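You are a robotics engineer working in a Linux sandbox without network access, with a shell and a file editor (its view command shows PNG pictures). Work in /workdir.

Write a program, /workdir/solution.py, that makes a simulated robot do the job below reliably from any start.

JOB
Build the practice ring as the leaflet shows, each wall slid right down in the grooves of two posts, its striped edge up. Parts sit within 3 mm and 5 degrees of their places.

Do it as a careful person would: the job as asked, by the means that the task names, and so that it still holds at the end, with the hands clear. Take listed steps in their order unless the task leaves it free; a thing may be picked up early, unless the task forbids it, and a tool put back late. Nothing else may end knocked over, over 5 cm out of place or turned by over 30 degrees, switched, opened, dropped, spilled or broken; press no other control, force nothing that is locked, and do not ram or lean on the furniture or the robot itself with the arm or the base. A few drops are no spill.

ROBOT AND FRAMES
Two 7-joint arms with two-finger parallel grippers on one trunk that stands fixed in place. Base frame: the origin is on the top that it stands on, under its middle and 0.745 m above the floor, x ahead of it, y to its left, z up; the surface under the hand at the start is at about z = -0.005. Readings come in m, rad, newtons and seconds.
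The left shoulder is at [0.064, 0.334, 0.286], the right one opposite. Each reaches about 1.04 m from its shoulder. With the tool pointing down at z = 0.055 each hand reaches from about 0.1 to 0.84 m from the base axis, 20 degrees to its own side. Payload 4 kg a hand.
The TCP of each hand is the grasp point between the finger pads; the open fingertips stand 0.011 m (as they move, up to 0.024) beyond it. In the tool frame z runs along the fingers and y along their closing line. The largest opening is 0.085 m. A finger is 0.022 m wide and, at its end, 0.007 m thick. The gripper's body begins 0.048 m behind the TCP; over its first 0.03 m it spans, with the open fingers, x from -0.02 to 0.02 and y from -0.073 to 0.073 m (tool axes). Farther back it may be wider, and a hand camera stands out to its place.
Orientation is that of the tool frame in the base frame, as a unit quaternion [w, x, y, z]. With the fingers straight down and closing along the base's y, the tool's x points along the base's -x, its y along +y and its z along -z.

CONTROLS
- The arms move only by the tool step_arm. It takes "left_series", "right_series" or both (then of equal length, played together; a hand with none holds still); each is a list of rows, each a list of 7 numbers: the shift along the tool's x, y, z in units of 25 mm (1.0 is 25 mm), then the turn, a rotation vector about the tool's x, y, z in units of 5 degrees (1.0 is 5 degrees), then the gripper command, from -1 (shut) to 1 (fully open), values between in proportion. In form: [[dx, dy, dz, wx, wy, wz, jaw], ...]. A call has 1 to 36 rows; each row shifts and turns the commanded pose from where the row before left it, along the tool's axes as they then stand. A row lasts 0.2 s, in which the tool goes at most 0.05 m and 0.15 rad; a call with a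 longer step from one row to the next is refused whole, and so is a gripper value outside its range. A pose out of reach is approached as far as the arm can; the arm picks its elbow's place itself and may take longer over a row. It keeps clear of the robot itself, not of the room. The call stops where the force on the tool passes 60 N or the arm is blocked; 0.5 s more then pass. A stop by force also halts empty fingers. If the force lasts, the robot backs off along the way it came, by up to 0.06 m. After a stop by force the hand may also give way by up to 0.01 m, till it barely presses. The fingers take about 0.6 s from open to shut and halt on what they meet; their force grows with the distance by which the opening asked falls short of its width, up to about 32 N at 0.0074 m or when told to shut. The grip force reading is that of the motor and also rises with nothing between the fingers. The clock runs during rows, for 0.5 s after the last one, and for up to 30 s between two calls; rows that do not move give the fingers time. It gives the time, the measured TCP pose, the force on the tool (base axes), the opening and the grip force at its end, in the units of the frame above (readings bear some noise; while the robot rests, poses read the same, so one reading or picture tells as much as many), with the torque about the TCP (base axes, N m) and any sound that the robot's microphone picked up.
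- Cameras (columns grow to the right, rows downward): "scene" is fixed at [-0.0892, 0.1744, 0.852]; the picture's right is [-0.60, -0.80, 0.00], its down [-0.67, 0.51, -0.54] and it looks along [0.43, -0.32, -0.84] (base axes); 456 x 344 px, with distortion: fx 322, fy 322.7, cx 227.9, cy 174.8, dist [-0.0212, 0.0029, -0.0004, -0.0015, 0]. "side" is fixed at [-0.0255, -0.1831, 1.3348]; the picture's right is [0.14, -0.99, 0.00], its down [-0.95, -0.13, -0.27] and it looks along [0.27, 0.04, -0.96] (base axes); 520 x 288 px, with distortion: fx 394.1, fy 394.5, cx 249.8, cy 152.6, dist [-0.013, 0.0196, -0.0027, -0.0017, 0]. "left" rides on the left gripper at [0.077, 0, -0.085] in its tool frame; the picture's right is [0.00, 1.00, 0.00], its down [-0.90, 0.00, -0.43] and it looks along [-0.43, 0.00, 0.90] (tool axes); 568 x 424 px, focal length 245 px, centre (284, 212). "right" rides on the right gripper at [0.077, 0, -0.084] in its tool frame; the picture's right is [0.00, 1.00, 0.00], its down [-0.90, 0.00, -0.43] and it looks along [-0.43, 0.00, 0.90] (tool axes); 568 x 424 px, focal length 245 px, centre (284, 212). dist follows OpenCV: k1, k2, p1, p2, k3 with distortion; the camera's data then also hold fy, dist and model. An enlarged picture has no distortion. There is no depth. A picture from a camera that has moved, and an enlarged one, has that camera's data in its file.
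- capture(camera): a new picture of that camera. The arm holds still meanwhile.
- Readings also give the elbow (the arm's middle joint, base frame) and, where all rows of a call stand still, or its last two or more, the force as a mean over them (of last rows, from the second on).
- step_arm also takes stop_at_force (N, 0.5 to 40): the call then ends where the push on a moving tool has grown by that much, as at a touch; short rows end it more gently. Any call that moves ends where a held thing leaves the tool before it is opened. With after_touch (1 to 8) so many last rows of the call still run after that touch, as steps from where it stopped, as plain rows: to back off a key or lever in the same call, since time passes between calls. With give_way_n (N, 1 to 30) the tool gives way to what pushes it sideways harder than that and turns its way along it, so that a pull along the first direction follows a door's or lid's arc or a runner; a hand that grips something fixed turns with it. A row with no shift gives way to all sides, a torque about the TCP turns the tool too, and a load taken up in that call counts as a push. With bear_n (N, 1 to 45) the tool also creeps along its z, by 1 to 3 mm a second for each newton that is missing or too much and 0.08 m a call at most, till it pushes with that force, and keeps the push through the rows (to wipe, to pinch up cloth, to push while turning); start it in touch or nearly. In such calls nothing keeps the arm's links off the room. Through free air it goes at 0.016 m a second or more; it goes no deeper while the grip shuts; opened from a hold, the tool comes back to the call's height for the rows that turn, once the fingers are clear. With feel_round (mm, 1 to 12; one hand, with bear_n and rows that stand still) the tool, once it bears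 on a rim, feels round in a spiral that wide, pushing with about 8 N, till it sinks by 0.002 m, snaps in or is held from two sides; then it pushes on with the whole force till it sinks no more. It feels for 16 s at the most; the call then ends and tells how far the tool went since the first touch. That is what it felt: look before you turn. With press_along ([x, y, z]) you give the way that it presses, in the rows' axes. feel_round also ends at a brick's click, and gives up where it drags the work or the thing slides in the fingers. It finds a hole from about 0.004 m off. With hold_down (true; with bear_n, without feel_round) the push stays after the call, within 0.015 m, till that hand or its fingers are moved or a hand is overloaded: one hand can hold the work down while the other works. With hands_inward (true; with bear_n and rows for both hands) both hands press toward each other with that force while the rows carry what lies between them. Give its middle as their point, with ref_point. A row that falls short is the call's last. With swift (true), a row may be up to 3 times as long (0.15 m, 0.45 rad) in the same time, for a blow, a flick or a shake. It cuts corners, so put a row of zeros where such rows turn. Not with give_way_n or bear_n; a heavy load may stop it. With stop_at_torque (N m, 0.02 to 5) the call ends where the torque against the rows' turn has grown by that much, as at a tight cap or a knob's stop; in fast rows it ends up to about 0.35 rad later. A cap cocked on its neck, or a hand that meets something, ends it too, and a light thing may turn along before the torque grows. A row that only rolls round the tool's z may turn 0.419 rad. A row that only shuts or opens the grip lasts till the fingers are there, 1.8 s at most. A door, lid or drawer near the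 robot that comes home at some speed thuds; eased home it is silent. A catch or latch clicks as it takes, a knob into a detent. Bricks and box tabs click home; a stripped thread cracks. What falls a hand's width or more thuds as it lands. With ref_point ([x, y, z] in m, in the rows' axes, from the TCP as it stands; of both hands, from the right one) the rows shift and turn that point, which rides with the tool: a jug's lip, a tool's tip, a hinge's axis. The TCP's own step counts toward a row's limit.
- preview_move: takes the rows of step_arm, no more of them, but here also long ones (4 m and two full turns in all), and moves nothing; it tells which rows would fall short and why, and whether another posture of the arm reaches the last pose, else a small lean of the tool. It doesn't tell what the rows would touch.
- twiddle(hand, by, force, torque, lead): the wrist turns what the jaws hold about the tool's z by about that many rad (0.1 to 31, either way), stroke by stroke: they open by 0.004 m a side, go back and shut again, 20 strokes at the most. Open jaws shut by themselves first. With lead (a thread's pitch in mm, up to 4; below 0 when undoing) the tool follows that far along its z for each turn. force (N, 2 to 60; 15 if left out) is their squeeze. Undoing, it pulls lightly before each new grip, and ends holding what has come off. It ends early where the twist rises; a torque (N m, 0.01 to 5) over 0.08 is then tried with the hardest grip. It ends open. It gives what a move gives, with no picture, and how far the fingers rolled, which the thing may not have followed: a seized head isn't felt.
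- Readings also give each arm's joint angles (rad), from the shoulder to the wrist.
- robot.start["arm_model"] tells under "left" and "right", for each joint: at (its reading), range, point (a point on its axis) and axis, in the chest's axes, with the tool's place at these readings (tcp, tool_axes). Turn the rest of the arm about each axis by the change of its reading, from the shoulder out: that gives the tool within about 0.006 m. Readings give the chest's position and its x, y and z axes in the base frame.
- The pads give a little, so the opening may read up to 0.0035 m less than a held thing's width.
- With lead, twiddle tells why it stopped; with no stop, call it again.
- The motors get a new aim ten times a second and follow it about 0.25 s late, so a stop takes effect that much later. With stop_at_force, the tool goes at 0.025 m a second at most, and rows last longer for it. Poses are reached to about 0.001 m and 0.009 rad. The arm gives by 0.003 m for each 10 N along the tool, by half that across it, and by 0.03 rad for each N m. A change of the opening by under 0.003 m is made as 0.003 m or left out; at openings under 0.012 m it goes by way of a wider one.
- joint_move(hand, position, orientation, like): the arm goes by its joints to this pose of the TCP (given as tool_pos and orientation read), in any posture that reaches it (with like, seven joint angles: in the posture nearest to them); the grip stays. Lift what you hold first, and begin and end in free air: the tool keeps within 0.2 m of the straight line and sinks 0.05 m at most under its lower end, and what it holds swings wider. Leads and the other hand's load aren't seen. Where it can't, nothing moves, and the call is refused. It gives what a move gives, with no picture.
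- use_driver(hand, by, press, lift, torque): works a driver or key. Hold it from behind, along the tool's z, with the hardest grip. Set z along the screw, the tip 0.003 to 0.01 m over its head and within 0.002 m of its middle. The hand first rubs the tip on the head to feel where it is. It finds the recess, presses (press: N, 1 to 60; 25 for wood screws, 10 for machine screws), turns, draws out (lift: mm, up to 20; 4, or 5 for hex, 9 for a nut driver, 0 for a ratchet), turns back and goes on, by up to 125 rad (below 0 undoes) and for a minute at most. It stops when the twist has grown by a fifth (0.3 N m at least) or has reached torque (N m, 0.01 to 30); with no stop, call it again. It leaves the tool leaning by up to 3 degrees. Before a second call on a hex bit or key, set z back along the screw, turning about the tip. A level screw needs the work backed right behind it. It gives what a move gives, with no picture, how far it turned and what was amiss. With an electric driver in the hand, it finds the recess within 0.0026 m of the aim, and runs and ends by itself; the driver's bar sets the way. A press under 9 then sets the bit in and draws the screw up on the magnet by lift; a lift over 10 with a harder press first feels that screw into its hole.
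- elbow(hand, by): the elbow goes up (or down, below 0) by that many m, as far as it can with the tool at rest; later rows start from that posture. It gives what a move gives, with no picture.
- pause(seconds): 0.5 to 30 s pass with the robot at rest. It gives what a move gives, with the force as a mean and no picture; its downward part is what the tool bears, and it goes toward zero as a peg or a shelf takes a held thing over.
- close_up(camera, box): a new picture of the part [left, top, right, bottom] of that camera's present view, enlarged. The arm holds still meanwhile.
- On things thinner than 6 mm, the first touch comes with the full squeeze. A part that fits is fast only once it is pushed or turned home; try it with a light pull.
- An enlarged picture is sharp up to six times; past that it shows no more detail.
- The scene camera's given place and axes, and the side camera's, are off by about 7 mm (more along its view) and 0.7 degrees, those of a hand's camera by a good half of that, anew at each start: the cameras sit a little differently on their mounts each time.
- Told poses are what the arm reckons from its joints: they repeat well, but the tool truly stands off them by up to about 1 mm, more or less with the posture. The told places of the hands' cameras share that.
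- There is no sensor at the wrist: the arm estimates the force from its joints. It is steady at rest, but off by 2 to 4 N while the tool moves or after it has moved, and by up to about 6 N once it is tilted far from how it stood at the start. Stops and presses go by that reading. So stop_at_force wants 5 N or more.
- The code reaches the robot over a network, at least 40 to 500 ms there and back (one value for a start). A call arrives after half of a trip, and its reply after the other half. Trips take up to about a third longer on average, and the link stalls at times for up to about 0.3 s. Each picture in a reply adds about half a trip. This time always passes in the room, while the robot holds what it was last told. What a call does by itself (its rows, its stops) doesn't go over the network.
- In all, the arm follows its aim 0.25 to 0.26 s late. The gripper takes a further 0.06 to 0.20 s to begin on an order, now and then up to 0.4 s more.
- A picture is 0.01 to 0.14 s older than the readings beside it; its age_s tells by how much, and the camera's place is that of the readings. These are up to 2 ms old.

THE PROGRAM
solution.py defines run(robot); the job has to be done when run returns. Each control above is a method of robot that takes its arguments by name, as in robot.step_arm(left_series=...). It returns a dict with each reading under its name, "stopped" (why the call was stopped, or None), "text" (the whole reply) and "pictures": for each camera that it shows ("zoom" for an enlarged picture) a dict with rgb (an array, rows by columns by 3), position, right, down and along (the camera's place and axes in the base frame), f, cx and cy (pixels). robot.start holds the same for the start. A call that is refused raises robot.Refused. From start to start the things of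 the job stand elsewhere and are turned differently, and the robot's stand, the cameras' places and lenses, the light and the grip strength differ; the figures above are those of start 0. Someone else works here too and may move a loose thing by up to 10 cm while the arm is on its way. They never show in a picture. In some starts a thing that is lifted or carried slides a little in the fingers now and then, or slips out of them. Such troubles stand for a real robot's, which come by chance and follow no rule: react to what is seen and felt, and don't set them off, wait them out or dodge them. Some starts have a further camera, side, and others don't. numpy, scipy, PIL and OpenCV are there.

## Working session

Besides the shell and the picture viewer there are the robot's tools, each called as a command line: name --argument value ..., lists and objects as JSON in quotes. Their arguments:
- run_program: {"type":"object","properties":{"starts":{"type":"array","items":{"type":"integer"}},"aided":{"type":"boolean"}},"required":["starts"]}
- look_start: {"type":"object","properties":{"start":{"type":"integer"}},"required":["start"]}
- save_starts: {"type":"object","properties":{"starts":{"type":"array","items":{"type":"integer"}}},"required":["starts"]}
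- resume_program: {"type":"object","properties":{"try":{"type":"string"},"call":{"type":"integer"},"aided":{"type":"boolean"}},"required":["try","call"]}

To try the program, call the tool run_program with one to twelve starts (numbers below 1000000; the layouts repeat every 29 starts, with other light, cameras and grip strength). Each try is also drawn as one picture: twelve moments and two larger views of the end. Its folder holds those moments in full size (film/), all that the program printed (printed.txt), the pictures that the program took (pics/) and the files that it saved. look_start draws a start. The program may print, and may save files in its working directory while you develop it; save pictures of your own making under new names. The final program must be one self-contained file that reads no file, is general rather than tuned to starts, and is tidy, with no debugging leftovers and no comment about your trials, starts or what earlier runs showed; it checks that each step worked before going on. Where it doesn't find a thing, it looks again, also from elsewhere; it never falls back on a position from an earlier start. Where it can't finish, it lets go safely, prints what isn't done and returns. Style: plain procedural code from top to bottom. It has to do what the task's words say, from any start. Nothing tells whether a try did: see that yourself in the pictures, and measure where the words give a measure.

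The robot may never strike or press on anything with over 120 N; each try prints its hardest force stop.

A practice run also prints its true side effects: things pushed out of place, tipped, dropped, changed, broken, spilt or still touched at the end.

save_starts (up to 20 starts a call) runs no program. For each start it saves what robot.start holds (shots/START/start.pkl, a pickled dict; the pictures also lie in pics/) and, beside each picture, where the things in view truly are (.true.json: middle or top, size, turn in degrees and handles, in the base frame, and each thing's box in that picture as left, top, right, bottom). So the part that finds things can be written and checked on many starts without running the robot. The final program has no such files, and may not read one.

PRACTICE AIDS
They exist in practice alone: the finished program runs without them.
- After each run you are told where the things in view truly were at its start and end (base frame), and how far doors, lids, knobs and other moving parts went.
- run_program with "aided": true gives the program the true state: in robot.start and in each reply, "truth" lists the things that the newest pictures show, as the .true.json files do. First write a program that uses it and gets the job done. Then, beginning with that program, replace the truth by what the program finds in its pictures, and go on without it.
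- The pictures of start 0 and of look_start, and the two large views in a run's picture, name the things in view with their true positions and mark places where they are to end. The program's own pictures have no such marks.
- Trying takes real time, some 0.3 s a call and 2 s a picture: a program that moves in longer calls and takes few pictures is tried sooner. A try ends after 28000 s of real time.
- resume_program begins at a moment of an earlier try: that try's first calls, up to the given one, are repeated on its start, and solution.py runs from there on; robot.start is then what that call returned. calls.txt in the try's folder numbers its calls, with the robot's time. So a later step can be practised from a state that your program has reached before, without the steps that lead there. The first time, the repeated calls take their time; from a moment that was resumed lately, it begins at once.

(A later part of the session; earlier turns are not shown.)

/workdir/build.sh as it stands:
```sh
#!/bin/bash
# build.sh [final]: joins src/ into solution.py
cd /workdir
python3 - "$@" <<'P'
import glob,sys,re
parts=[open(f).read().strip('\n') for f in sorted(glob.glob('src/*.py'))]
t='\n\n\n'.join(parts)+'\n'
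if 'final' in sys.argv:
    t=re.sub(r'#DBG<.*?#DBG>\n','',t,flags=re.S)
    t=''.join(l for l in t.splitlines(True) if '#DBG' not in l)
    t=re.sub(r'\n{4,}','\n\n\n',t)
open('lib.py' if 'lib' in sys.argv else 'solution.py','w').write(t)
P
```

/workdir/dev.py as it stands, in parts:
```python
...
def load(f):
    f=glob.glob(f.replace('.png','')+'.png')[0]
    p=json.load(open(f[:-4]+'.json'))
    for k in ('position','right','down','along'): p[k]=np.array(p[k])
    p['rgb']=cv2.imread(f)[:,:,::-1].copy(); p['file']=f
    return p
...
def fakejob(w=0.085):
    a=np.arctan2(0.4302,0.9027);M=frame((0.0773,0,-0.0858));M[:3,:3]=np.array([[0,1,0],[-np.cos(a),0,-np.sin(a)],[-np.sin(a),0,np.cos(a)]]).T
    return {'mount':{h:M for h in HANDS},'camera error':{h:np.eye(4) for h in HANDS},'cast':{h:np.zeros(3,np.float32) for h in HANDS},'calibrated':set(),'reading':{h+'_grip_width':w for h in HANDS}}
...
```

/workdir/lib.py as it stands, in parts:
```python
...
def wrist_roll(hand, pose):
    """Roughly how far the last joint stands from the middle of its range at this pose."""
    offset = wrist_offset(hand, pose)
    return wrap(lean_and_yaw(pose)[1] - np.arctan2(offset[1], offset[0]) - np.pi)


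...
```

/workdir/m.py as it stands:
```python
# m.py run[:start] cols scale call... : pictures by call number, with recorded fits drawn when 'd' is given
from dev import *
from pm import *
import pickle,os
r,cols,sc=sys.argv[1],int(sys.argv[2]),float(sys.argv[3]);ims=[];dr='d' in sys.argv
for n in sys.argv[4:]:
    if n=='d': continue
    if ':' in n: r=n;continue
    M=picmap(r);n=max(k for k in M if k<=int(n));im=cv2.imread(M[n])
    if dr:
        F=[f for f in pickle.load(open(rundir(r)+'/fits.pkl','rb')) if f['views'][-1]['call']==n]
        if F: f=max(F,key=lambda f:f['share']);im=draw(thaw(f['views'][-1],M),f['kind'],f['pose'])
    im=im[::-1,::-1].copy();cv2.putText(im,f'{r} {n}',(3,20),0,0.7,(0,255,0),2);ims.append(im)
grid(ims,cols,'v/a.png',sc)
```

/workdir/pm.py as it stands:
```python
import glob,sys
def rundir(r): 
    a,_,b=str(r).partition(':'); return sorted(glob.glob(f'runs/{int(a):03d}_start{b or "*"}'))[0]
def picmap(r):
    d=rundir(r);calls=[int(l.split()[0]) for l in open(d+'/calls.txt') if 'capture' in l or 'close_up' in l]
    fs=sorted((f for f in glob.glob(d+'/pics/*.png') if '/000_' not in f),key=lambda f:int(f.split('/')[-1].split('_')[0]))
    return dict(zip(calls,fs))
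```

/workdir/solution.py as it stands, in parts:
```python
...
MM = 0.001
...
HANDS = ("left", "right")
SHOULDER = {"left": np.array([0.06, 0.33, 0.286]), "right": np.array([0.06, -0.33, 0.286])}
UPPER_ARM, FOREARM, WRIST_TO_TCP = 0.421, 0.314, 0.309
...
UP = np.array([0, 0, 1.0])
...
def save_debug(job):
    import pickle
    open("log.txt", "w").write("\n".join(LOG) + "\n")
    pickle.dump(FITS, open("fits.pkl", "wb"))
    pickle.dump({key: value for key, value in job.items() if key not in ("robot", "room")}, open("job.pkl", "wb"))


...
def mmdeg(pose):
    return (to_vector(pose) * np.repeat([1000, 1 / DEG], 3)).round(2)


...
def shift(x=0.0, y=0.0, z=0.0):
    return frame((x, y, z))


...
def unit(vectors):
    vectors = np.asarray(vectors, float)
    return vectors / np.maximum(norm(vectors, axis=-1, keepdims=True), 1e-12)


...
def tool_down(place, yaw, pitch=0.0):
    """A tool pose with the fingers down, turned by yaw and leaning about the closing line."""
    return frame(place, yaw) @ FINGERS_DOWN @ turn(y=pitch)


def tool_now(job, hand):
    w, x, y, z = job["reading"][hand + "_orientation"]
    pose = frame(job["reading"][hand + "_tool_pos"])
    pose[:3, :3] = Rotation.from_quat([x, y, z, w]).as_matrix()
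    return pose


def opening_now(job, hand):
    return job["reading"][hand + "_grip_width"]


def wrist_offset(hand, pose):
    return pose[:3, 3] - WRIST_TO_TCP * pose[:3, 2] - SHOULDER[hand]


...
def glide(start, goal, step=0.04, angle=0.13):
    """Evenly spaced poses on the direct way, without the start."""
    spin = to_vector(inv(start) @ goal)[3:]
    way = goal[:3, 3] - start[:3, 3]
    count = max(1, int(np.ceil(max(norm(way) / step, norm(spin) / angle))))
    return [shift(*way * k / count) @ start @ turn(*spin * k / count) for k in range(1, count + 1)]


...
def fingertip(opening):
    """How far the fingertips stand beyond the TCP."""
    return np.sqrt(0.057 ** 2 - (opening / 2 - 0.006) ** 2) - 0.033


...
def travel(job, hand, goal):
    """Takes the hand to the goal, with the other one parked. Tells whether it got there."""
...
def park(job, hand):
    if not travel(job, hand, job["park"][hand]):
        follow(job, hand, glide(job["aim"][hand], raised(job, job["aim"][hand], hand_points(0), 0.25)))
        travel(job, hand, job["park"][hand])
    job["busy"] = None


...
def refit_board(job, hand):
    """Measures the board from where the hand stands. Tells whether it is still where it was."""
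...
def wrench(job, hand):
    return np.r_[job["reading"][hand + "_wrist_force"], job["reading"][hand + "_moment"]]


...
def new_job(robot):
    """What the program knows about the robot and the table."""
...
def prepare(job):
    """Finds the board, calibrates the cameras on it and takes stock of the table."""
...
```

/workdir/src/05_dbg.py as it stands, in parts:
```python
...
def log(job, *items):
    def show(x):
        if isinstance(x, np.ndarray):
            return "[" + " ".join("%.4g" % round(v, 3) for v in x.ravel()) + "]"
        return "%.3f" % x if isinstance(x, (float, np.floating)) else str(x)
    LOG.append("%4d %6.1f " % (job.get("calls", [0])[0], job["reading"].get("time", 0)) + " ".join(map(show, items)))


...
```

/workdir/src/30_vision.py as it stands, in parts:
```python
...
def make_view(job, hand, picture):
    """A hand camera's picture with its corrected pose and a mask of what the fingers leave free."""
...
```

```bash
cd /workdir; echo == 1; grep -v noted runs/010_start1/log.txt | cut -c1-170 | tail -12; echo == 7;  grep -n -m1 "follow short" runs/010_start7/log.txt | cut -c1-30; grep -v -E "held|bring|board" runs/010_start7/log.txt | grep -B14 -A6 -m1 "follow short" | cut -c1-200; echo == 12;  grep -v -E "noted|held free| board " runs/010_start12/log.txt | cut -c1-170 | grep -E "PLAN|short|no way|gripped|sight"
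```

```text
== 1
  49   98.1 sight lid 1.000 [-0.27 0.6 -0.56 0.05 -0 -0.11]
  51  102.7 sight lid 1.000 [0.03 -0.42 -0.28 -0 0 -0.01]
  52  104.8 gripped lid 0.044 [1.3 0.6 0.2 -0.05 0.28 0.04]
  53  104.8 sight lid 1.000 [-0.6 -0.08 -0.05 0.01 0 0.25]
  53  104.8 in hand [-0.05 -0.35 -0.17 0.15 0.01 -0.09]
  54  104.8 held free 1.000 [0.01 -0.02 -0.01 -0.01 0.04 -0.03] 0.044
  54  104.8 held tight 1.000 [0.01 -0 -0 0 0 -0.01]
  56  107.4 held free 1.000 [-0.02 0.01 -2.52 0.08 0.1 -0.02] 0.044
  56  107.4 held tight 0.500 [-0.16 1.53 -0.01 -0 -0 -0.01]
  58  109.6 follow short right stopped in row 6 (right hand): the held thing left the tool; the commanded pose is now the measured one [-76.74 4.08 53.39 0.17 -0.26 19]
  61  112.2 board 0.958 [-0.12 -0.25 -0.8 -0.02 -0.02 -0.12]
  62  112.2 sight lid 0.000 [-0 0 0 -0 -0 0]
== 7
81: 127  166.8 follow short le
 117  151.9 inspect post left 1.000 [85.96 134.5 35.75 -0 -0 29.53] [2.0, 0.0, 0.0, 0.0, 0.0, 0.0, 0.0, -2.0]
 118  151.9 PLAN post 1 left 0.332 [306.2 225.4 35.73 -0 0 74.07] 0.000
 121  159.8 sight post 1.000 [0.03 -0.02 -0.06 -0.06 -0.06 0.03]
 123  162.7 sight post 1.000 [-0.21 0.01 -0.03 -0.01 -0.03 -0.06]
 124  164.3 gripped post 0.020 [-0.1 1 0.5 -0.11 0.05 0.08]
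 125  164.3 sight post 1.000 [-0.03 0.13 0.01 -0.06 -0.05 0.39]
 125  164.3 in hand [-0 0.07 -0.19 -0.1 -0.27 0.53]
 145  183.6 sight post 0.246 [0.2 0.9 0.01 -0 0.03 -0]
 145  183.6 PLAN post 3 right 0.372 [85.96 134.5 35.75 -0 -0 29.53] 0.000
 150  196.9 sight post 1.000 [-1.34 0.57 -0.65 0.04 0.11 -0.37]
 152  199.9 sight post 1.000 [-0.34 -0.03 -0.26 0.03 0.02 -0.01]
 153  201.7 gripped post 0.020 [0.5 0.8 1.1 -0.32 0.06 0.09]
 154  201.7 sight post 0.986 [-0.09 0.36 -0.04 -0.09 -0.02 -0.58]
 154  201.7 in hand [-0.88 -0.21 -0.93 -0.03 0.08 -0.65]
 168  213.4 follow short right None [-0.89 0.14 5.33 -0 0.09 0.01]
 171  216.3 follow short right None [-0.83 -0.08 5.13 0.15 -0.24 0.17]
 178  225.1 follow short right None [2.79 0.16 -9.43 -0.11 0.03 -0.43]
 180  225.1 sight post 0.746 [-0.58 -0.01 -0.16 0.1 0.02 0.17]
 180  225.1 PLAN post 2 right 0.543 [229.4 185.5 35.68 0 0 -105.4] 12.000
 183  229.5 sight post 0.090 [3.1 -1.21 0 0 -0 -10.27]
 187  232.7 inspect post right 0.067 [228.5 186.7 35.68 0 0 -72.77] 
== 12
  44   97.6 PLAN the lid right 0.680 [429.3 130.8 5.29 0 -0 -21.16] 12.000
  50  105.2 no way right [0.425 0.132 0.113] [-0.076 -0.195 -0] 1.763
  54  113.0 PLAN the lid right 0.680 [429 130.6 5.49 0 -0 -21.15] 12.000
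  60  120.9 no way right [0.425 0.132 0.113] [-0.076 -0.195 -0] 1.762
  64  128.9 PLAN the lid right 0.680 [429 130.6 5.27 0 -0 -21.17] 12.000
  70  136.7 no way right [0.425 0.132 0.113] [-0.076 -0.195 -0] 1.762
  74  144.6 PLAN the lid right 0.680 [429.2 130.6 5.34 0 -0 -21.18] 12.000
  80  152.1 no way right [0.425 0.132 0.113] [-0.076 -0.195 -0] 1.762
  84  160.1 PLAN the lid right 0.680 [429.3 130.5 5.42 0 -0 -21.18] 12.000
  90  167.9 no way right [0.425 0.132 0.113] [-0.076 -0.195 -0] 1.762
  94  175.9 PLAN the lid right 0.680 [429.2 130.5 5.39 0 -0 -21.16] 12.000
 100  183.6 no way right [0.425 0.132 0.113] [-0.076 -0.195 -0] 1.763
 104  191.6 PLAN the tyre left 0.220 [352.3 226.4 4.06 -0 0 2.27] 0.000
 107  201.9 sight tyre 0.975 [0.14 -0.48 0.02 0 -0 -3.84]
 109  207.8 sight tyre 0.897 [-0.03 -0.07 0.07 0 -0 10.22]
 110  210.3 gripped tyre 0.032 [-2 0.6 1 0.05 -0.24 0.06]
 111  210.3 sight tyre 0.833 [-0.01 0.01 0.03 0 -0 4.56]
 131  238.1 sight tyre 0.800 [0.08 0.1 0.07 -0 -0.01 2.24]
 147  259.3 PLAN post 1 left 0.214 [337.8 122.1 33.95 -0 -0 58.03] 0.000
 150  267.5 sight post 1.000 [-0.02 -0.13 -0.15 -0.04 -0.07 0.1]
 152  271.6 sight post 1.000 [-0.08 0.18 0.31 -0.06 -0.02 -0.05]
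 153  274.2 gripped post 0.020 [-1.4 -0.4 0.3 0 -0.05 0.18]
 154  274.2 sight post 1.000 [0.07 0.03 -0.01 -0.03 0.08 -0.46]
 174  304.0 sight post 0.627 [-0.28 -0.82 -0.32 0.01 0.05 0.56]
 174  304.0 PLAN post 2 left 0.342 [294 195.2 33.99 -0 0 163.7] 0.000
 177  314.0 sight post 1.000 [0.02 -0.3 -0.23 -0.07 0.03 0.04]
 179  318.1 sight post 1.000 [0.09 0.21 0.21 -0.04 0.05 -0.08]
 180  320.5 gripped post 0.020 [-1.5 0 -0.4 0.01 -0.17 0.07]
 181  320.5 sight post 1.000 [-0.13 -0.55 -0.02 0.09 0.03 -0.32]
 186  331.5 follow short left stopped in row 23 (left hand): the held thing left the tool; the commanded pose is now the measured one [7.27 -18 52.56 0.23 0.27 8.66]
 190  334.5 sight post 0.269 [-0.35 -0.23 -0.01 0.06 0.01 0.03]
```

```bash
cd /workdir && for s in 0 2 3 5 10; do echo == $s; grep -E "short|no way|calibrated" runs/010_start$s/log.txt | cut -c1-140; grep -E "sight" runs/010_start$s/log.txt | awk '$5<0.6' | cut -c1-100;  grep -E "held tight" runs/010_start$s/log.txt | awk '$5<0.45' | cut -c1-100; done
```

```text
== 0
  22   35.7 calibrated right 5 0.878 [0.31 -0.04 -4.14 0 -0.04 0.44] [382.7 -99.87 13.71 -0.16 0.11 -73.19]
  39   64.0 calibrated left 5 1.480 [2.92 -4.7 4.03 0.08 0.08 -0.27] [383.8 -99.51 13.97 -0.1 0.04 -73.28]
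 320  371.0 held tight 0.409 [0.01 -0.32 -0 0 0 -0.33]
 323  372.5 held tight 0.409 [0.01 -0.32 -0 0 0 -0.33]
== 2
  22   37.3 calibrated right 5 0.763 [-1.18 -1.4 7.12 -0.21 -0.37 0.24] [284.8 21.33 13.13 -0.05 0.11 -99.23]
  39   66.6 calibrated left 5 1.181 [0.76 1.84 5.1 -0.09 0.08 -0.08] [284.9 21.24 13.96 -0.01 0.03 -99.2]
 144  202.2 held tight 0.437 [0.08 -0.12 -0 0 0 0.02]
 261  335.9 held tight 0.432 [-0.01 -0.18 -0 0 -0 0.13]
 264  337.5 held tight 0.341 [-0.01 0.02 -0 -0 -0 -0.08]
 267  339.1 held tight 0.364 [-0.01 -0.16 -0 0 -0 0.08]
== 3
  22   44.5 calibrated right 5 2.327 [3.04 -1.66 -5.49 0.32 -0.02 0.19] [288.1 -97.72 16.17 -0.05 -0.07 -74.49]
  40   81.8 calibrated left 5 1.287 [2.14 1.52 -1.09 0 -0.01 -0.09] [288.2 -98.45 17.03 -0.12 -0.09 -74.49]
 146  257.9 no way right [-0.016 0.181 0.153] [-0 -0.087 -0] -1.770
 315  523.3 follow short right stopped in row 31 (right hand): the force on the tool changed by as much as was asked; the commanded pose now
  83  165.1 sight tyre 0.000 [0 0 0 0 -0 0]
 381  626.4 sight wall 0.400 [0.58 -0.46 -0 0 0 -0.29]
 242  409.3 held tight 0.443 [-0 0.19 -0 0 -0 -0.02]
 306  505.9 held tight 0.375 [0.01 -0.02 0 0 -0 -0.05]
 309  509.2 held tight 0.375 [0.03 -0.02 0 -0 0 -0.07]
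 312  512.4 held tight 0.375 [0.03 -0.04 0 0 0 -0.06]
 333  547.6 held tight 0.375 [0.03 -0.07 -0 0 0 -0.11]
 336  550.8 held tight 0.375 [0.01 -0.07 -0 0 0 -0.11]
 339  553.8 held tight 0.375 [0.02 -0.06 -0 0 0 -0.1]
 387  635.4 held tight 0.000 [0 0 0 -0 0 -0]
 390  638.4 held tight 0.000 [0 0 0 -0 -0 -0]
 393  641.3 held tight 0.000 [0 -0 0 -0 -0 -0]
 397  652.3 held tight 0.375 [-0 -0.38 -0 0 0 -0.34]
== 5
  22   37.9 calibrated right 5 1.668 [-3.92 3.53 -2.11 -0.07 0.08 -0.19] [440.5 -443.9 16.89 -0.01 0.03 -135.5]
 179  228.8 follow short right stopped in row 5 (right hand): the force on the tool changed by as much as was asked; the commanded pose now 
 249  299.3 follow short right stopped in row 31 (right hand): the force on the tool changed by as much as was asked; the commanded pose now
 126  175.2 held tight 0.391 [0.09 -0.08 -0 0 -0 0.06]
 180  228.8 held tight 0.427 [0.32 0.16 -0 0 -0 -0.01]
 250  299.3 held tight 0.425 [0.25 -0.06 -0 0 0 0.01]
== 10
  22   42.5 calibrated right 5 1.143 [1.59 2.14 -4.8 0.27 0.01 -0.13] [301.9 20.7 14.96 -0 0.05 -90.84]
  39   76.3 calibrated left 5 0.934 [-0.54 1.08 -4.51 -0.23 0.02 0.18] [301.8 20.96 15.62 -0 0.07 -90.62]
 253  406.9 follow short right stopped in row 5 (right hand): the arm was blocked (forearm on something outside); the commanded pose is now 
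 255  408.6 follow short right stopped in row 3 (right hand): the arm was blocked (forearm on something outside); the commanded pose is now 
  83  154.5 sight tyre 0.000 [0 0 0 0 0 -0]
 251  402.8 sight post 0.537 [0.09 -0.05 -0.06 -0.12 0.07 -0.51]
 247  398.9 held tight 0.425 [-0.03 0.21 0 0 -0 0.01]
```

```bash
cd /workdir && echo == 7; awk '$1>=126 && $1<=146' runs/010_start7/log.txt | grep -v -E "tight|board" | cut -c1-190; grep "follow short" runs/010_start7/log.txt | cut -c1-170 | sed -n 5,8p; cat runs/010_start7/printed.txt | head -3; echo == 12; awk '$1>=181' runs/010_start12/log.txt | grep free| cut -c1-150; echo == 3;  awk '$1>=78 && $1<=90' runs/010_start3/log.txt | cut -c1-130;  echo == 10;  awk '$1>=78 && $1<=90 || $1>=251 && $1<=262' runs/010_start10/log.txt | cut -c1-130; python3 m.py 10:7 4 0.6 128 145 183 10:3 83 387 306 10:10 83 247 d
```

```text
== 7
 126  164.3 held free 1.000 [0.01 0.63 -0.82 -0.49 -0.27 -0.29] 0.020
 127  166.8 follow short left stopped in row 8 (left hand): the held thing left the tool; the commanded pose is now the measured one [-1.26 -0.16 -0.3 0.22 -0.07 -0.16]
 128  166.8 held free 0.000 [0 -0 0 -0 -0 -0] 0.000
 131  173.2 held free 0.389 [-0.62 3.21 -0.95 0.84 -1.7 1.41] 0.000
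 133  174.7 bring [-100 -100 41] off [0.33 -0.23 0.09 -0.04 0.16 -0.06] [-0.1 0.2 1.2 -0.03 0.21 -0.02]
 134  174.7 held free 0.554 [-0.21 -3.04 1.53 -0.57 -3.89 -0.66] 0.000
 136  176.2 bring [-100 -100 41] off [-0.24 -0.14 -0.28 -0.19 0.02 0.23] [0.7 -0.8 -0.2 -0.03 0.25 -0.03]
 137  176.2 held free 0.556 [0.65 -2.33 1.17 -0.17 -3.98 -1.03] 0.000
 139  178.3 bring [-100 -100 34] off [0.11 0.07 -0.24 -0.21 -0.01 0.22] [1.3 -0.7 1 -0.05 0.23 0.01]
 140  180.7 bring [-100 -100 21] off [0.5 0.23 0.06 -0.21 -0.01 0.22] [-0.4 -0.1 0.3 -0.01 0.06 -0.08]
 141  180.7 held free 0.679 [1 1.28 3.19 1.24 3.93 1.29] 0.000
 145  183.6 sight post 0.246 [0.2 0.9 0.01 -0 0.03 -0]
 145  183.6 PLAN post 3 right 0.372 [85.96 134.5 35.75 -0 -0 29.53] 0.000
 282  353.0 follow short right stopped in row 17 (right hand): the arm was blocked (upper arm on something outside); the commanded pose is now the measured one [-115.8 6.
 296  386.3 follow short right stopped in row 27 (right hand): the arm was blocked (forearm on something outside); the commanded pose is now the measured one [-174.9 -64.
 298  387.7 follow short right stopped in row 3 (right hand): the arm was blocked (forearm on something outside); the commanded pose is now the measured one [-48.39 17.54
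 300  389.0 follow short right stopped in row 2 (right hand): the arm was blocked (forearm on something outside); the commanded pose is now the measured one [-94.86 10.74
== 12
 182  320.5 held free 1.000 [0.48 -0.04 -0.66 0.66 0.41 0.58] 0.020
 184  324.8 held free 1.000 [0.15 -0.03 -0.21 0.66 0.08 0.63] 0.020
== 3
  81  159.3 sight tyre 0.938 [-1.03 0.46 -0 -0 0 -0.52]
  83  165.1 sight tyre 0.000 [0 0 0 0 -0 0]
  87  171.0 inspect tyre right 0.000 [234.9 196.4 6.04 -0 0 1.97] 
== 10
  81  149.1 sight tyre 0.988 [-0.38 -0.24 0.01 0 -0 2.96]
  83  154.5 sight tyre 0.000 [0 0 0 0 0 -0]
  87  162.5 inspect tyre left 0.000 [285.9 298.9 4.63 0 -0 2.59] 
 251  402.8 sight post 0.537 [0.09 -0.05 -0.06 -0.12 0.07 -0.51]
 253  406.9 follow short right stopped in row 5 (right hand): the arm was blocked (forearm on something outside); the commanded po
 255  408.6 follow short right stopped in row 3 (right hand): the arm was blocked (forearm on something outside); the commanded po
 258  415.1 inspect wall right 0.989 [241.8 -270.9 37.58 0 -0.01 164.6] 
 262  418.9 inspect wall right 1.000 [270.6 -166.6 37.62 -0 -0.02 164.6] 
```

View /workdir/v/a.png

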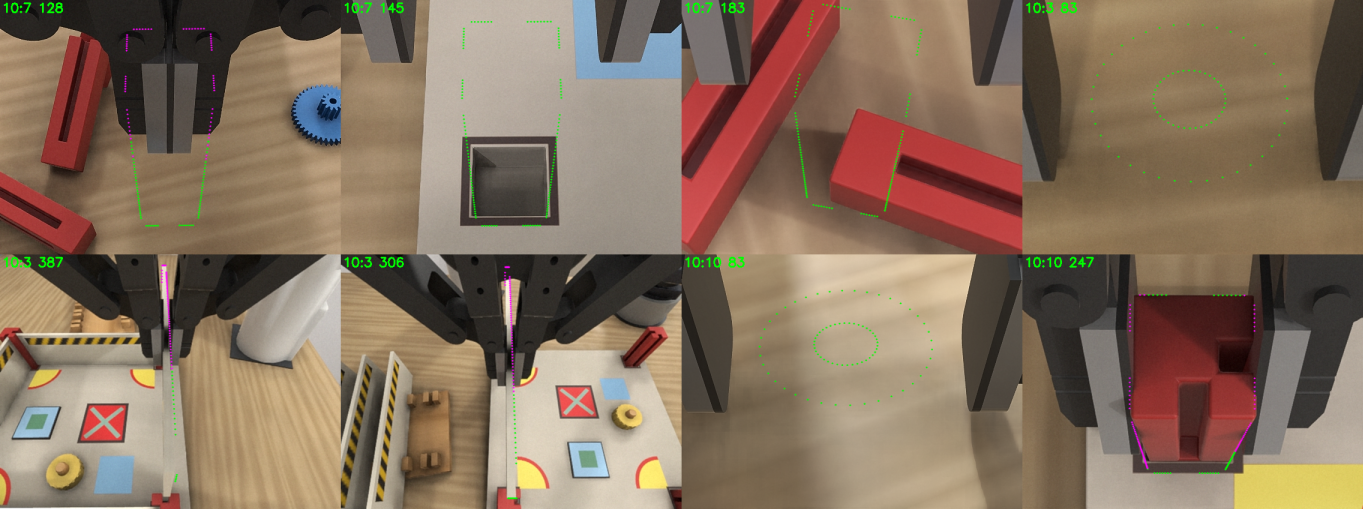

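```bash
cd /workdir && ls runs/010_start10/film runs/010_start7/film | tr '\n' ' '; awk '$1>=226 && $1<=256' runs/010_start10/log.txt | grep -E "PLAN|short" | cut -c1-240; python3 - <<'E'
from dev import *
from pm import *
M=picmap('10:10')
for n in (251,258):
    p=load(M[n]);v=make_view(fakejob(),'right',p);print(n,v['tool'][:3,3],v['tool'][:3,2],wrist_roll('right',v['tool']))
import pickle
d=pickle.load(open('shots/10/start.pkl','rb'));print(d['pictures']['scene']['position'],d['pictures'].get('side',{}).get('position'));print(json.dumps(d['arm_model']['right'],default=lambda a:np.asarray(a).tolist()))
E
```

```text
runs/010_start10/film: 00_0s.png 01_30s.png 02_63s.png 03_88s.png 04_112s.png 05_144s.png 06_200s.png 07_257s.png 08_316s.png 09_396s.png 10_520s.png 11_615s.png  runs/010_start7/film: 00_0s.png 01_45s.png 02_89s.png 03_130s.png 04_197s.png 05_277s.png 06_441s.png 07_609s.png 08_797s.png 09_942s.png 10_1105s.png 11_1288s.png  253  406.9 follow short right stopped in row 5 (right hand): the arm was blocked (forearm on something outside); the commanded pose is now the measured one [-160.9 -107.5 -122 0.75 -13.64 -0.37]
 255  408.6 follow short right stopped in row 3 (right hand): the arm was blocked (forearm on something outside); the commanded pose is now the measured one [-135.8 -67.55 -103.1 5.94 -12.22 -25.08]
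251 [ 0.3988 -0.0859  0.1169] [ 0.0076  0.4005 -0.9163] 1.2076610860642525
258 [ 0.2052 -0.2016  0.2056] [ 0.0451 -0.0759 -0.9961] -1.9061936114367417
[0.3626 0.6278 0.7251] [-0.0637 -0.0387  1.3167]
{"at": [2.01935, -0.54751, 1.24634, 1.80851, 0.51609, 1.531, 2.29511], "range": [[-3.05433, 3.05433], [-2.19911, 2.19911], [-3.05433, 3.05433], [0.03491, 2.53073], [-3.05433, 3.05433], [-2.04204, 2.04204], [-3.05433, 3.05433]], "point": [[0.06, -0.33, -0.1283], [0.0648, -0.3277, 0.0], [0.1181, -0.4236, 0.1797], [0.1615, -0.5185, 0.3624], [0.2954, -0.3588, 0.3573], [0.3655, -0.2794, 0.3531], [0.3653, -0.2792, 0.1856]], "axis": [[0.0, 0.0, 1.0], [-0.9011, -0.4337, 0.0], [-0.2257, 0.469, -0.8538], [-0.6382, 0.591, 0.4934], [-0.6622, -0.7483, 0.0399], [-0.7489, 0.6627, 0.0003], [0.0003, -0.0001, 1.0]], "slides": [false, false, false, false, false, false, false], "tcp": [0.3652, -0.2792, 0.0436], "tool_axes": [[-1.0, 0.0001, 0.0003], [0.0001, 1.0, 0.0001], [-0.0003, 0.0001, -1.0]]}
```

View /workdir/runs/010_start7/film.png

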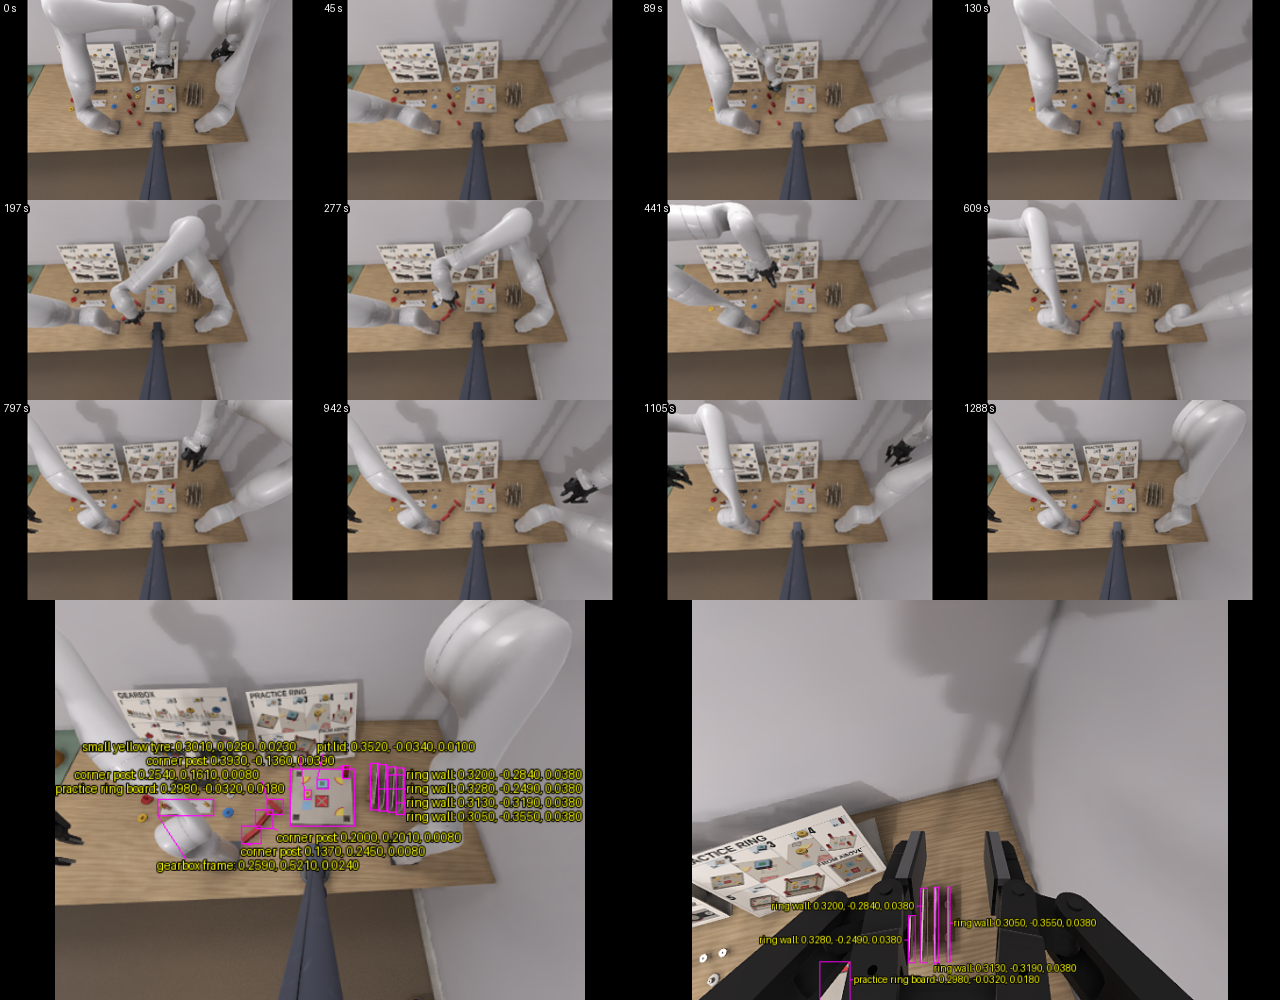

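```bash
cd /workdir && awk '$1>=155 && $1<=179' runs/010_start7/log.txt | grep -v -E "tight|board" | cut -c1-130; echo; python3 - <<'E'
import re,glob,numpy as np
for f in sorted(glob.glob('runs/010_*/log.txt')+glob.glob('runs/009*/log.txt')):
    prev=None;out=[]
    for l in open(f):
        if 'PLAN' in l: name=l.split('PLAN')[1].split('[')[0].replace('the','').split()[0][0]+l.split()[-1][:-4]
        m=re.search(r'bring \[(.*?)\] off \[(.*?)\] \[(.*?)\]',l)
        if m:
            p,o,w=[np.array(x.split(),float) for x in m.groups()]
            if prev is not None and abs(prev[0][2]-p[2]-7)<.1: out.append('%s(%.1f,%.1f|%.1f|%.0fN)'%(name,o[0],o[1],o[2],w[2]-prev[1][2]))
            prev=(p,w)
    print(f[9:17],' '.join(out))
E
python3 m.py 10:7 4 0.6 157 160 166 169 10:5 176 180 250 126 d
```

```text
 155  201.7 held free 1.000 [-0.54 0.08 -0.67 -0.62 -0.44 0.35] 0.020
 157  204.2 held free 0.649 [-0.58 0.48 -3.47 0.59 -1.07 0.22] 0.020
 160  208.2 held free 0.721 [-1.16 -0.2 0.69 0.06 -0.36 -0.49] 0.020
 162  209.9 bring [100 100 41] off [-0.65 0.76 -0.5 0 -0.16 -0.02] [1.9 0.4 1.4 -0.06 0.03 0.16]
 163  209.9 held free 0.714 [-1.56 -0.02 -2.92 -1.06 -4.9 0.58] 0.020
 165  211.4 bring [100 100 41] off [-0.42 0.5 -0.31 -0.07 -0.15 0.01] [2 0.5 1.3 -0.08 0.03 0.16]
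 166  211.4 held free 0.714 [-1.54 -0.02 -2.91 -1.05 -4.91 0.52] 0.020
 168  213.4 follow short right None [-0.89 0.14 5.33 -0 0.09 0.01]
 168  213.4 bring [100 100 34] off [0.83 0.14 5.34 0 0.09 0.01] [0.3 -0.5 13.2 -0.29 0.03 0.03]
 169  213.4 held free 0.507 [3.27 -0.62 3 1.63 -3.15 -0.81] 0.020
 170  214.8 bring [100 100 41] off [0.54 0.03 -1.67 0.01 -0.23 0.01] [0.5 1.2 10.8 -0.07 0 0.05]
 171  216.3 follow short right None [-0.83 -0.08 5.13 0.15 -0.24 0.17]
 171  216.3 bring [100 100 34] off [0.95 -0.16 5.13 -0.15 -0.24 0.17] [-1.1 -0.2 22.2 -0.1 0.11 0.05]
 172  216.3 held free 0.571 [2.91 -0.8 3.17 -0.9 -3.28 0.15] 0.020
 173  217.7 bring [100 100 41] off [1.49 0.01 -1.87 0.17 -0.07 -0.13] [-0.8 1.5 19.3 0.09 0.03 0.12]
 174  219.4 bring [100 100 34] off [0.88 0.06 1.53 0.01 -0.07 -0.13] [-0.8 1.4 21.6 0.03 -0.04 0.11]
 175  221.7 bring [100 100 21] off [-0.02 -0.33 0.83 -0.15 -0.08 -0.13] [-1.4 1.4 23.7 -0.13 0.03 -0.04]
 176  221.7 held free 0.897 [-1.31 -0.26 1.29 -0.15 3.36 0.31] 0.020
 178  225.1 follow short right None [2.79 0.16 -9.43 -0.11 0.03 -0.43]

start9/l l0(-0.0,0.1|0.1|-2N) t0(-0.6,0.2|0.3|1N) p0(0.2,-0.1|0.4|-0N) p0(0.2,0.0|0.2|0N) p12(-0.2,0.6|-0.2|0N) p12(-0.4,-0.2|-0.7|2N) w0(-0.4,-0.0|-0.0|-0N) w0(-0.2,0.0|-0.4|-1N) w0(-0.6,0.3|0.3|0N) w0(0.1,0.3|0.0|1N)
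start0/l l0(0.1,-0.1|-0.5|-0N) t0(-0.2,0.1|-0.3|-0N) p0(-0.1,-0.3|-0.1|0N) p0(0.3,-0.0|-0.2|0N) p12(-0.3,-0.0|-0.1|-0N) p12(-0.3,-0.5|0.0|-1N) w0(-0.4,-0.2|0.1|-0N) w0(0.4,0.2|-0.2|0N) w0(0.2,0.4|0.1|0N) w0(0.3,0.1|-0.2|0N)
start1/l 
start10/ l0(0.0,0.7|0.0|1N) t12(0.1,0.1|-0.3|-1N) p0(0.5,-0.1|0.3|1N) p0(0.4,0.4|-0.2|0N) p0(-0.3,-0.1|0.0|-1N) p24(-0.0,-0.1|-0.4|0N) w0(0.2,-0.2|0.5|-1N) w0(-0.6,-0.1|-0.3|1N) w0(0.4,0.1|0.3|0N) w0(0.0,0.3|0.4|1N)
start12/ t0(-0.2,0.3|0.0|0N) p0(-0.1,0.1|0.2|-0N)
start2/l l0(0.0,0.5|0.1|-0N) t24(0.2,-0.5|-0.1|-0N) p0(-0.3,0.3|0.1|1N) p12(0.2,-0.2|-0.4|-2N) p24(0.2,-0.7|0.0|-1N) p36(-0.7,-0.1|0.0|2N) w0(-0.1,0.1|-0.2|1N) w0(-0.2,-0.0|0.5|1N) w0(-0.1,-0.3|0.1|1N) w0(-0.5,-0.3|0.4|2N)
start3/l l0(-0.2,0.1|0.1|0N) t0(0.4,-0.4|-0.4|0N) p0(-0.4,-0.3|-0.1|-1N) p0(0.2,-0.1|-0.1|0N) p0(-0.0,-0.5|0.2|1N) p24(0.5,0.2|0.2|2N) w0(0.2,-0.4|-0.2|-0N) w0(-0.1,-0.0|0.3|0N) w0(-0.3,0.5|0.3|2N) w12(-0.0,-0.3|-0.1|1N)
start5/l l0(0.1,0.1|-0.2|-1N) t12(0.7,-0.2|0.1|0N) p0(0.3,0.1|-0.4|1N) p12(-0.1,-0.3|-0.5|-0N) p12(0.1,-0.2|0.2|1N) p24(-0.0,-0.7|0.1|1N) w0(0.1,0.3|0.1|-0N) w0(0.1,-0.1|-0.2|1N) w0(-0.5,0.3|-0.7|-1N) w0(0.1,-0.2|0.2|0N)
start7/l l0(0.5,-0.2|-0.2|-0N) t0(0.2,0.3|0.0|-1N) p0(0.1,0.1|-0.2|1N) p0(0.8,0.1|5.3|12N) p0(0.9,-0.2|5.1|11N) p0(0.9,0.1|1.5|2N)
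```

View /workdir/v/a.png

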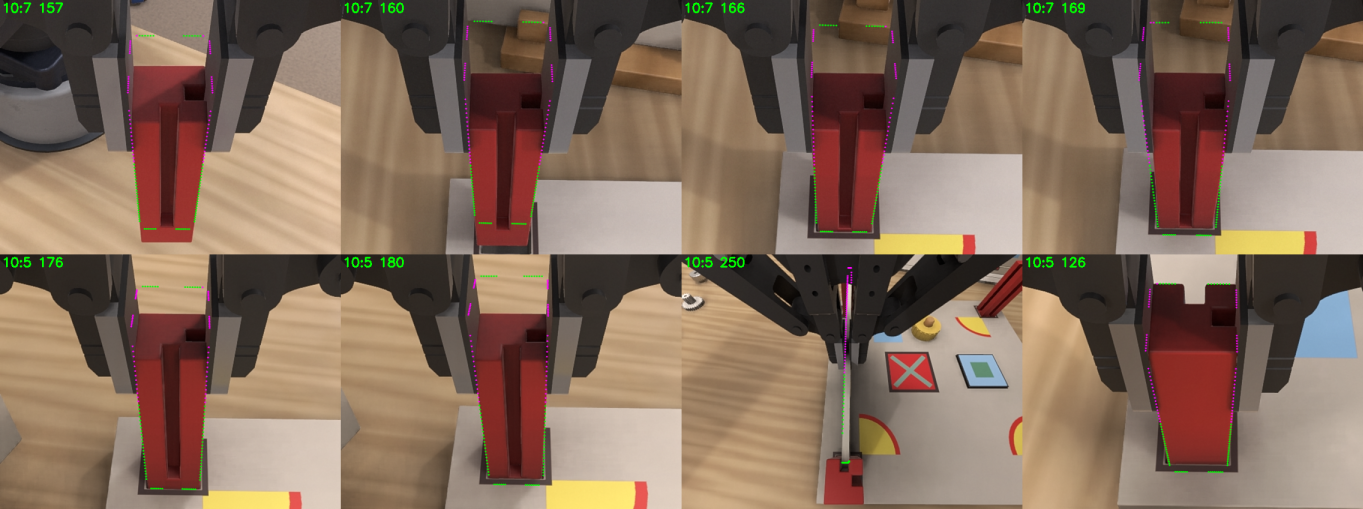

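```bash
cd /workdir && ./build.sh && cat >> solution.py <<'E'

def elbow_up(hand,pose):
    offset = wrist_offset(hand, pose); span=min(norm(offset),.734)
    line, along = unit(offset), (UPPER_ARM ** 2 - FOREARM ** 2 + span ** 2) / (2 * span)
    return SHOULDER[hand]+along * line + np.sqrt(UPPER_ARM ** 2 - along ** 2) * unit(UP - line[2] * line)
_f=follow
def follow(job,hand,poses,**k):
    r=_f(job,hand,poses,**k)
    if len(poses)>3 and 'stop_at_force' not in k: log(job,hand,(np.array(job['reading'][hand+'_elbow'])-elbow_up(hand,tool_now(job,hand))).round(2),np.array(job['reading'][hand+'_joint angles']).round(1))
    return r
def run(robot):
    job=new_job(robot)
    try:
        for h in HANDS:
            log(job,h,np.array(job['reading'][h+'_elbow'])-elbow_up(h,tool_now(job,h)))
            job['reading']=robot.elbow(hand=h,by=0.4); log(job,job['reading']['text'][:130].replace('\n',' '),job['reading']['stopped'])
            log(job,h,np.array(job['reading'][h+'_elbow'])-elbow_up(h,tool_now(job,h)),mmdeg(inv(job['aim'][h])@tool_now(job,h)))
        prepare(job)
        h='left'
        for w in (0.004,0.02,0.032,0.044):
            job['opening'][h]=w
            T=job['board']@tool_down((0.03,-0.02,0.035),np.pi)
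            travel(job,h,T);refit_board(job,h)
            T=job['board']@tool_down((0.03,-0.02,0.035),np.pi)
            follow(job,h,glide(job['aim'][h],shift(z=-0.03)@T,1*MM),stop_at_force=6)
            log(job,'TIP',w,opening_now(job,h),(inv(job['board'])@tool_now(job,h))[2,3]*1000,fingertip(w)*1000,wrench(job,h))
            follow(job,h,glide(job['aim'][h],T))
        park(job,h)
    finally: save_debug(job)
E
```

```text
(no output)
```

run_program --starts '[10]'

```text
start 10: the program ran to its end; ended at 131 s after 63 calls; force stops 0; side effects: none; picture: runs/011_start10/film.png
truly, at the start (base frame, m): practice ring board middle [0.302, 0.021, 0.017], turned -91.0 degrees; corner post middle [0.13, 0.082, 0.034], turned -170.0 degrees; ring wall middle [0.27, -0.166, 0.037], turned -15.0 degrees; corner post middle [0.095, 0.2, 0.034], turned 27.0 degrees; ring wall middle [0.261, -0.201, 0.037], turned -15.0 degrees; corner post middle [0.261, 0.189, 0.034], turned 141.0 degrees; ring wall middle [0.251, -0.236, 0.037], turned -15.0 degrees; corner post middle [0.215, 0.238, 0.034], turned -21.0 degrees; ring wall middle [0.242, -0.27, 0.037], turned -15.0 degrees; pit lid middle [0.412, 0.236, 0.005], turned -84.0 degrees; small yellow tyre middle [0.286, 0.299, 0.004], turned 49.0 degrees; leaflet middle [0.589, 0.109, 0.129], turned -91.0 degrees; wall holder middle [0.256, -0.218, 0.01], turned -105.0 degrees; steel thumb nut middle [0.387, 0.378, 0.004], turned 88.0 degrees
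truly, at the end (base frame, m): practice ring board middle [0.302, 0.021, 0.017], turned -91.0 degrees; corner post middle [0.13, 0.082, 0.034], turned -170.0 degrees; ring wall middle [0.27, -0.166, 0.037], turned -15.0 degrees; corner post middle [0.095, 0.2, 0.034], turned 27.0 degrees; ring wall middle [0.261, -0.201, 0.037], turned -15.0 degrees; corner post middle [0.261, 0.189, 0.034], turned 141.0 degrees; ring wall middle [0.251, -0.236, 0.037], turned -15.0 degrees; corner post middle [0.215, 0.238, 0.034], turned -21.0 degrees; ring wall middle [0.242, -0.27, 0.037], turned -15.0 degrees; pit lid middle [0.412, 0.236, 0.005], turned -84.0 degrees; small yellow tyre middle [0.286, 0.299, 0.004], turned 49.0 degrees
```

```bash
cd /workdir && grep -v -E "noted|board|short" runs/011_start10/log.txt | cut -c6-170; python3 - <<'E'
import pickle,numpy as np
for s in range(29):
    d=pickle.load(open(f'/workdir/shots/{s}/start.pkl','rb'));print(s,[round(d[h+'_joint angles'][2],1) for h in('left','right')],round(d['right_elbow'][1],2),round(d['right_tool_pos'][1],2),end=' | ')
E
```

```text
   0.0 left [0.029 0.045 -0.005]
   1.1 time: 1.1 left_tool_pos: [0.4477, 0.1034, 0.3198] left_orientation: [0.0, 0.0, 1.0, 0.0] left_wrist_force: [-0.1, 0.1, 0.0] left_m None
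   1.1 left [0.03 0.045 -0.005] [0 0 0 0 0 0]
   1.1 right [0.099 -0.189 -0.059]
   3.3 time: 3.3 left_tool_pos: [0.4478, 0.1034, 0.3197] left_orientation: [-0.001, 0.0, 1.0, 0.0] left_wrist_force: [-0.1, 0.1, 0.0] lef None
   3.3 right [0.011 -0.051 -0.003] [-0.1 0 0 0 0 0]
  11.7 left [-0.01 -0.03 -0] [0 -0.2 -0.3 1 -0.2 1.6 0.1]
  20.3 right [0.02 -0.05 -0] [0.7 -0.2 0.3 1 0.2 1.6 -0.2]
  27.9 right [0.02 -0.01 -0] [0.9 0.4 -0.1 1.6 0.1 1.1 -2.4]
  32.4 right [0.04 -0 -0] [1.2 0.4 -0.3 1.7 0.5 1.2 -1.9]
  37.0 right [0.02 -0.02 -0] [0.5 0.2 -0.5 1.6 0.1 1.3 -0.1]
  41.4 right [0.08 -0.04 -0.02] [0.6 0.6 -0.6 1.5 0.5 1.3 0.7]
  45.9 right [0.12 -0.09 -0.05] [0.2 0.8 -1 1.3 0.5 1.5 2]
  45.9 calibrated right 5 0.821 [1.54 2.19 -4.6 0.28 0.03 -0.17] [301.8 20.52 14.75 -0.01 0.05 -90.79]
  54.6 right [-0 0.05 -0] [-0.4 -0.2 -0.3 1 -0.3 1.6 0.2]
  61.6 left [0.05 0.04 -0.01] [0.4 0.4 -0.6 1.7 0.2 1.1 2.1]
  66.3 left [0.02 0.04 -0] [0.1 0.3 -0.4 1.8 -0.3 1.1 1.7]
  70.9 left [0.01 0.01 -0] [0.5 0.1 -0.4 1.7 0 1.3 -0]
  75.3 left [0.02 0.02 -0] [0.7 0.5 -0.2 1.6 -0.1 1.1 -1.1]
  79.9 left [-0.01 -0 -0] [1.2 0.5 0.1 1.5 0.1 1.3 -2.5]
  79.9 calibrated left 5 0.993 [-0.57 1.18 -4.54 -0.23 0.03 0.18] [301.6 20.84 15.87 -0.01 0.06 -90.61]
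  94.6 left [0.08 0.05 -0.02] [0.6 0.7 -0.5 2 0.5 0.6 0.1]
  99.2 TIP 0.004 0.002 22.722 23.859 [-0.2 0.1 4.3 0 -0.07 0.02]
 102.9 left [0.08 0.05 -0.02] [0.6 0.7 -0.5 2 0.5 0.6 0.1]
 107.3 TIP 0.020 0.020 22.426 23.859 [-1.8 0.4 1.6 -0.12 -0.13 0.03]
 111.0 left [0.08 0.05 -0.01] [0.7 0.7 -0.5 2 0.5 0.6 0.1]
 115.5 TIP 0.032 0.032 21.653 23.116 [-1.1 1 0.6 -0.19 0.01 0.02]
 119.2 left [0.08 0.05 -0.01] [0.6 0.7 -0.5 2 0.5 0.6 0.1]
 124.3 TIP 0.044 0.044 20.085 21.708 [0.6 0.5 -1.6 -0.1 0.21 -0.02]
 131.0 left [-0.01 -0.02 -0] [0.1 -0.2 -0.2 1 -0.2 1.6 0.1]
0 [-0.1, 0.8] -0.31 -0.48 | 1 [-0.6, -1.2] -0.45 -0.29 | 2 [-0.3, 1.3] -0.2 -0.38 | 3 [0.0, 0.5] -0.34 -0.49 | 4 [0.0, 0.6] -0.35 -0.55 | 5 [-0.2, 0.4] -0.39 -0.58 | 6 [-0.1, 1.1] -0.27 -0.46 | 7 [-0.4, 1.4] -0.21 -0.42 | 8 [0.1, 0.7] -0.34 -0.52 | 9 [-0.2, 1.1] -0.26 -0.45 | 10 [-0.5, 1.2] -0.52 -0.28 | 11 [-0.6, 0.9] -0.27 -0.44 | 12 [-0.2, 0.3] -0.39 -0.59 | 13 [0.1, 0.7] -0.35 -0.55 | 14 [-0.2, 0.9] -0.28 -0.45 | 15 [-0.0, 1.5] -0.16 -0.33 | 16 [-0.2, 0.8] -0.3 -0.47 | 17 [-0.2, 1.5] -0.22 -0.44 | 18 [-0.6, -1.1] -0.45 -0.28 | 19 [-0.5, 1.1] -0.2 -0.37 | 20 [0.0, 0.4] -0.38 -0.57 | 21 [-0.8, -1.1] -0.42 -0.22 | 22 [0.0, 0.4] -0.36 -0.56 | 23 [-0.4, -1.2] -0.48 -0.33 | 24 [-0.7, -1.0] -0.39 -0.2 | 25 [0.0, -0.9] -0.45 -0.34 | 26 [-1.0, -0.6] -0.32 -0.11 | 27 [-0.6, -1.3] -0.08 -0.34 | 28 [-0.2, 1.1] -0.28 -0.45 | 
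```

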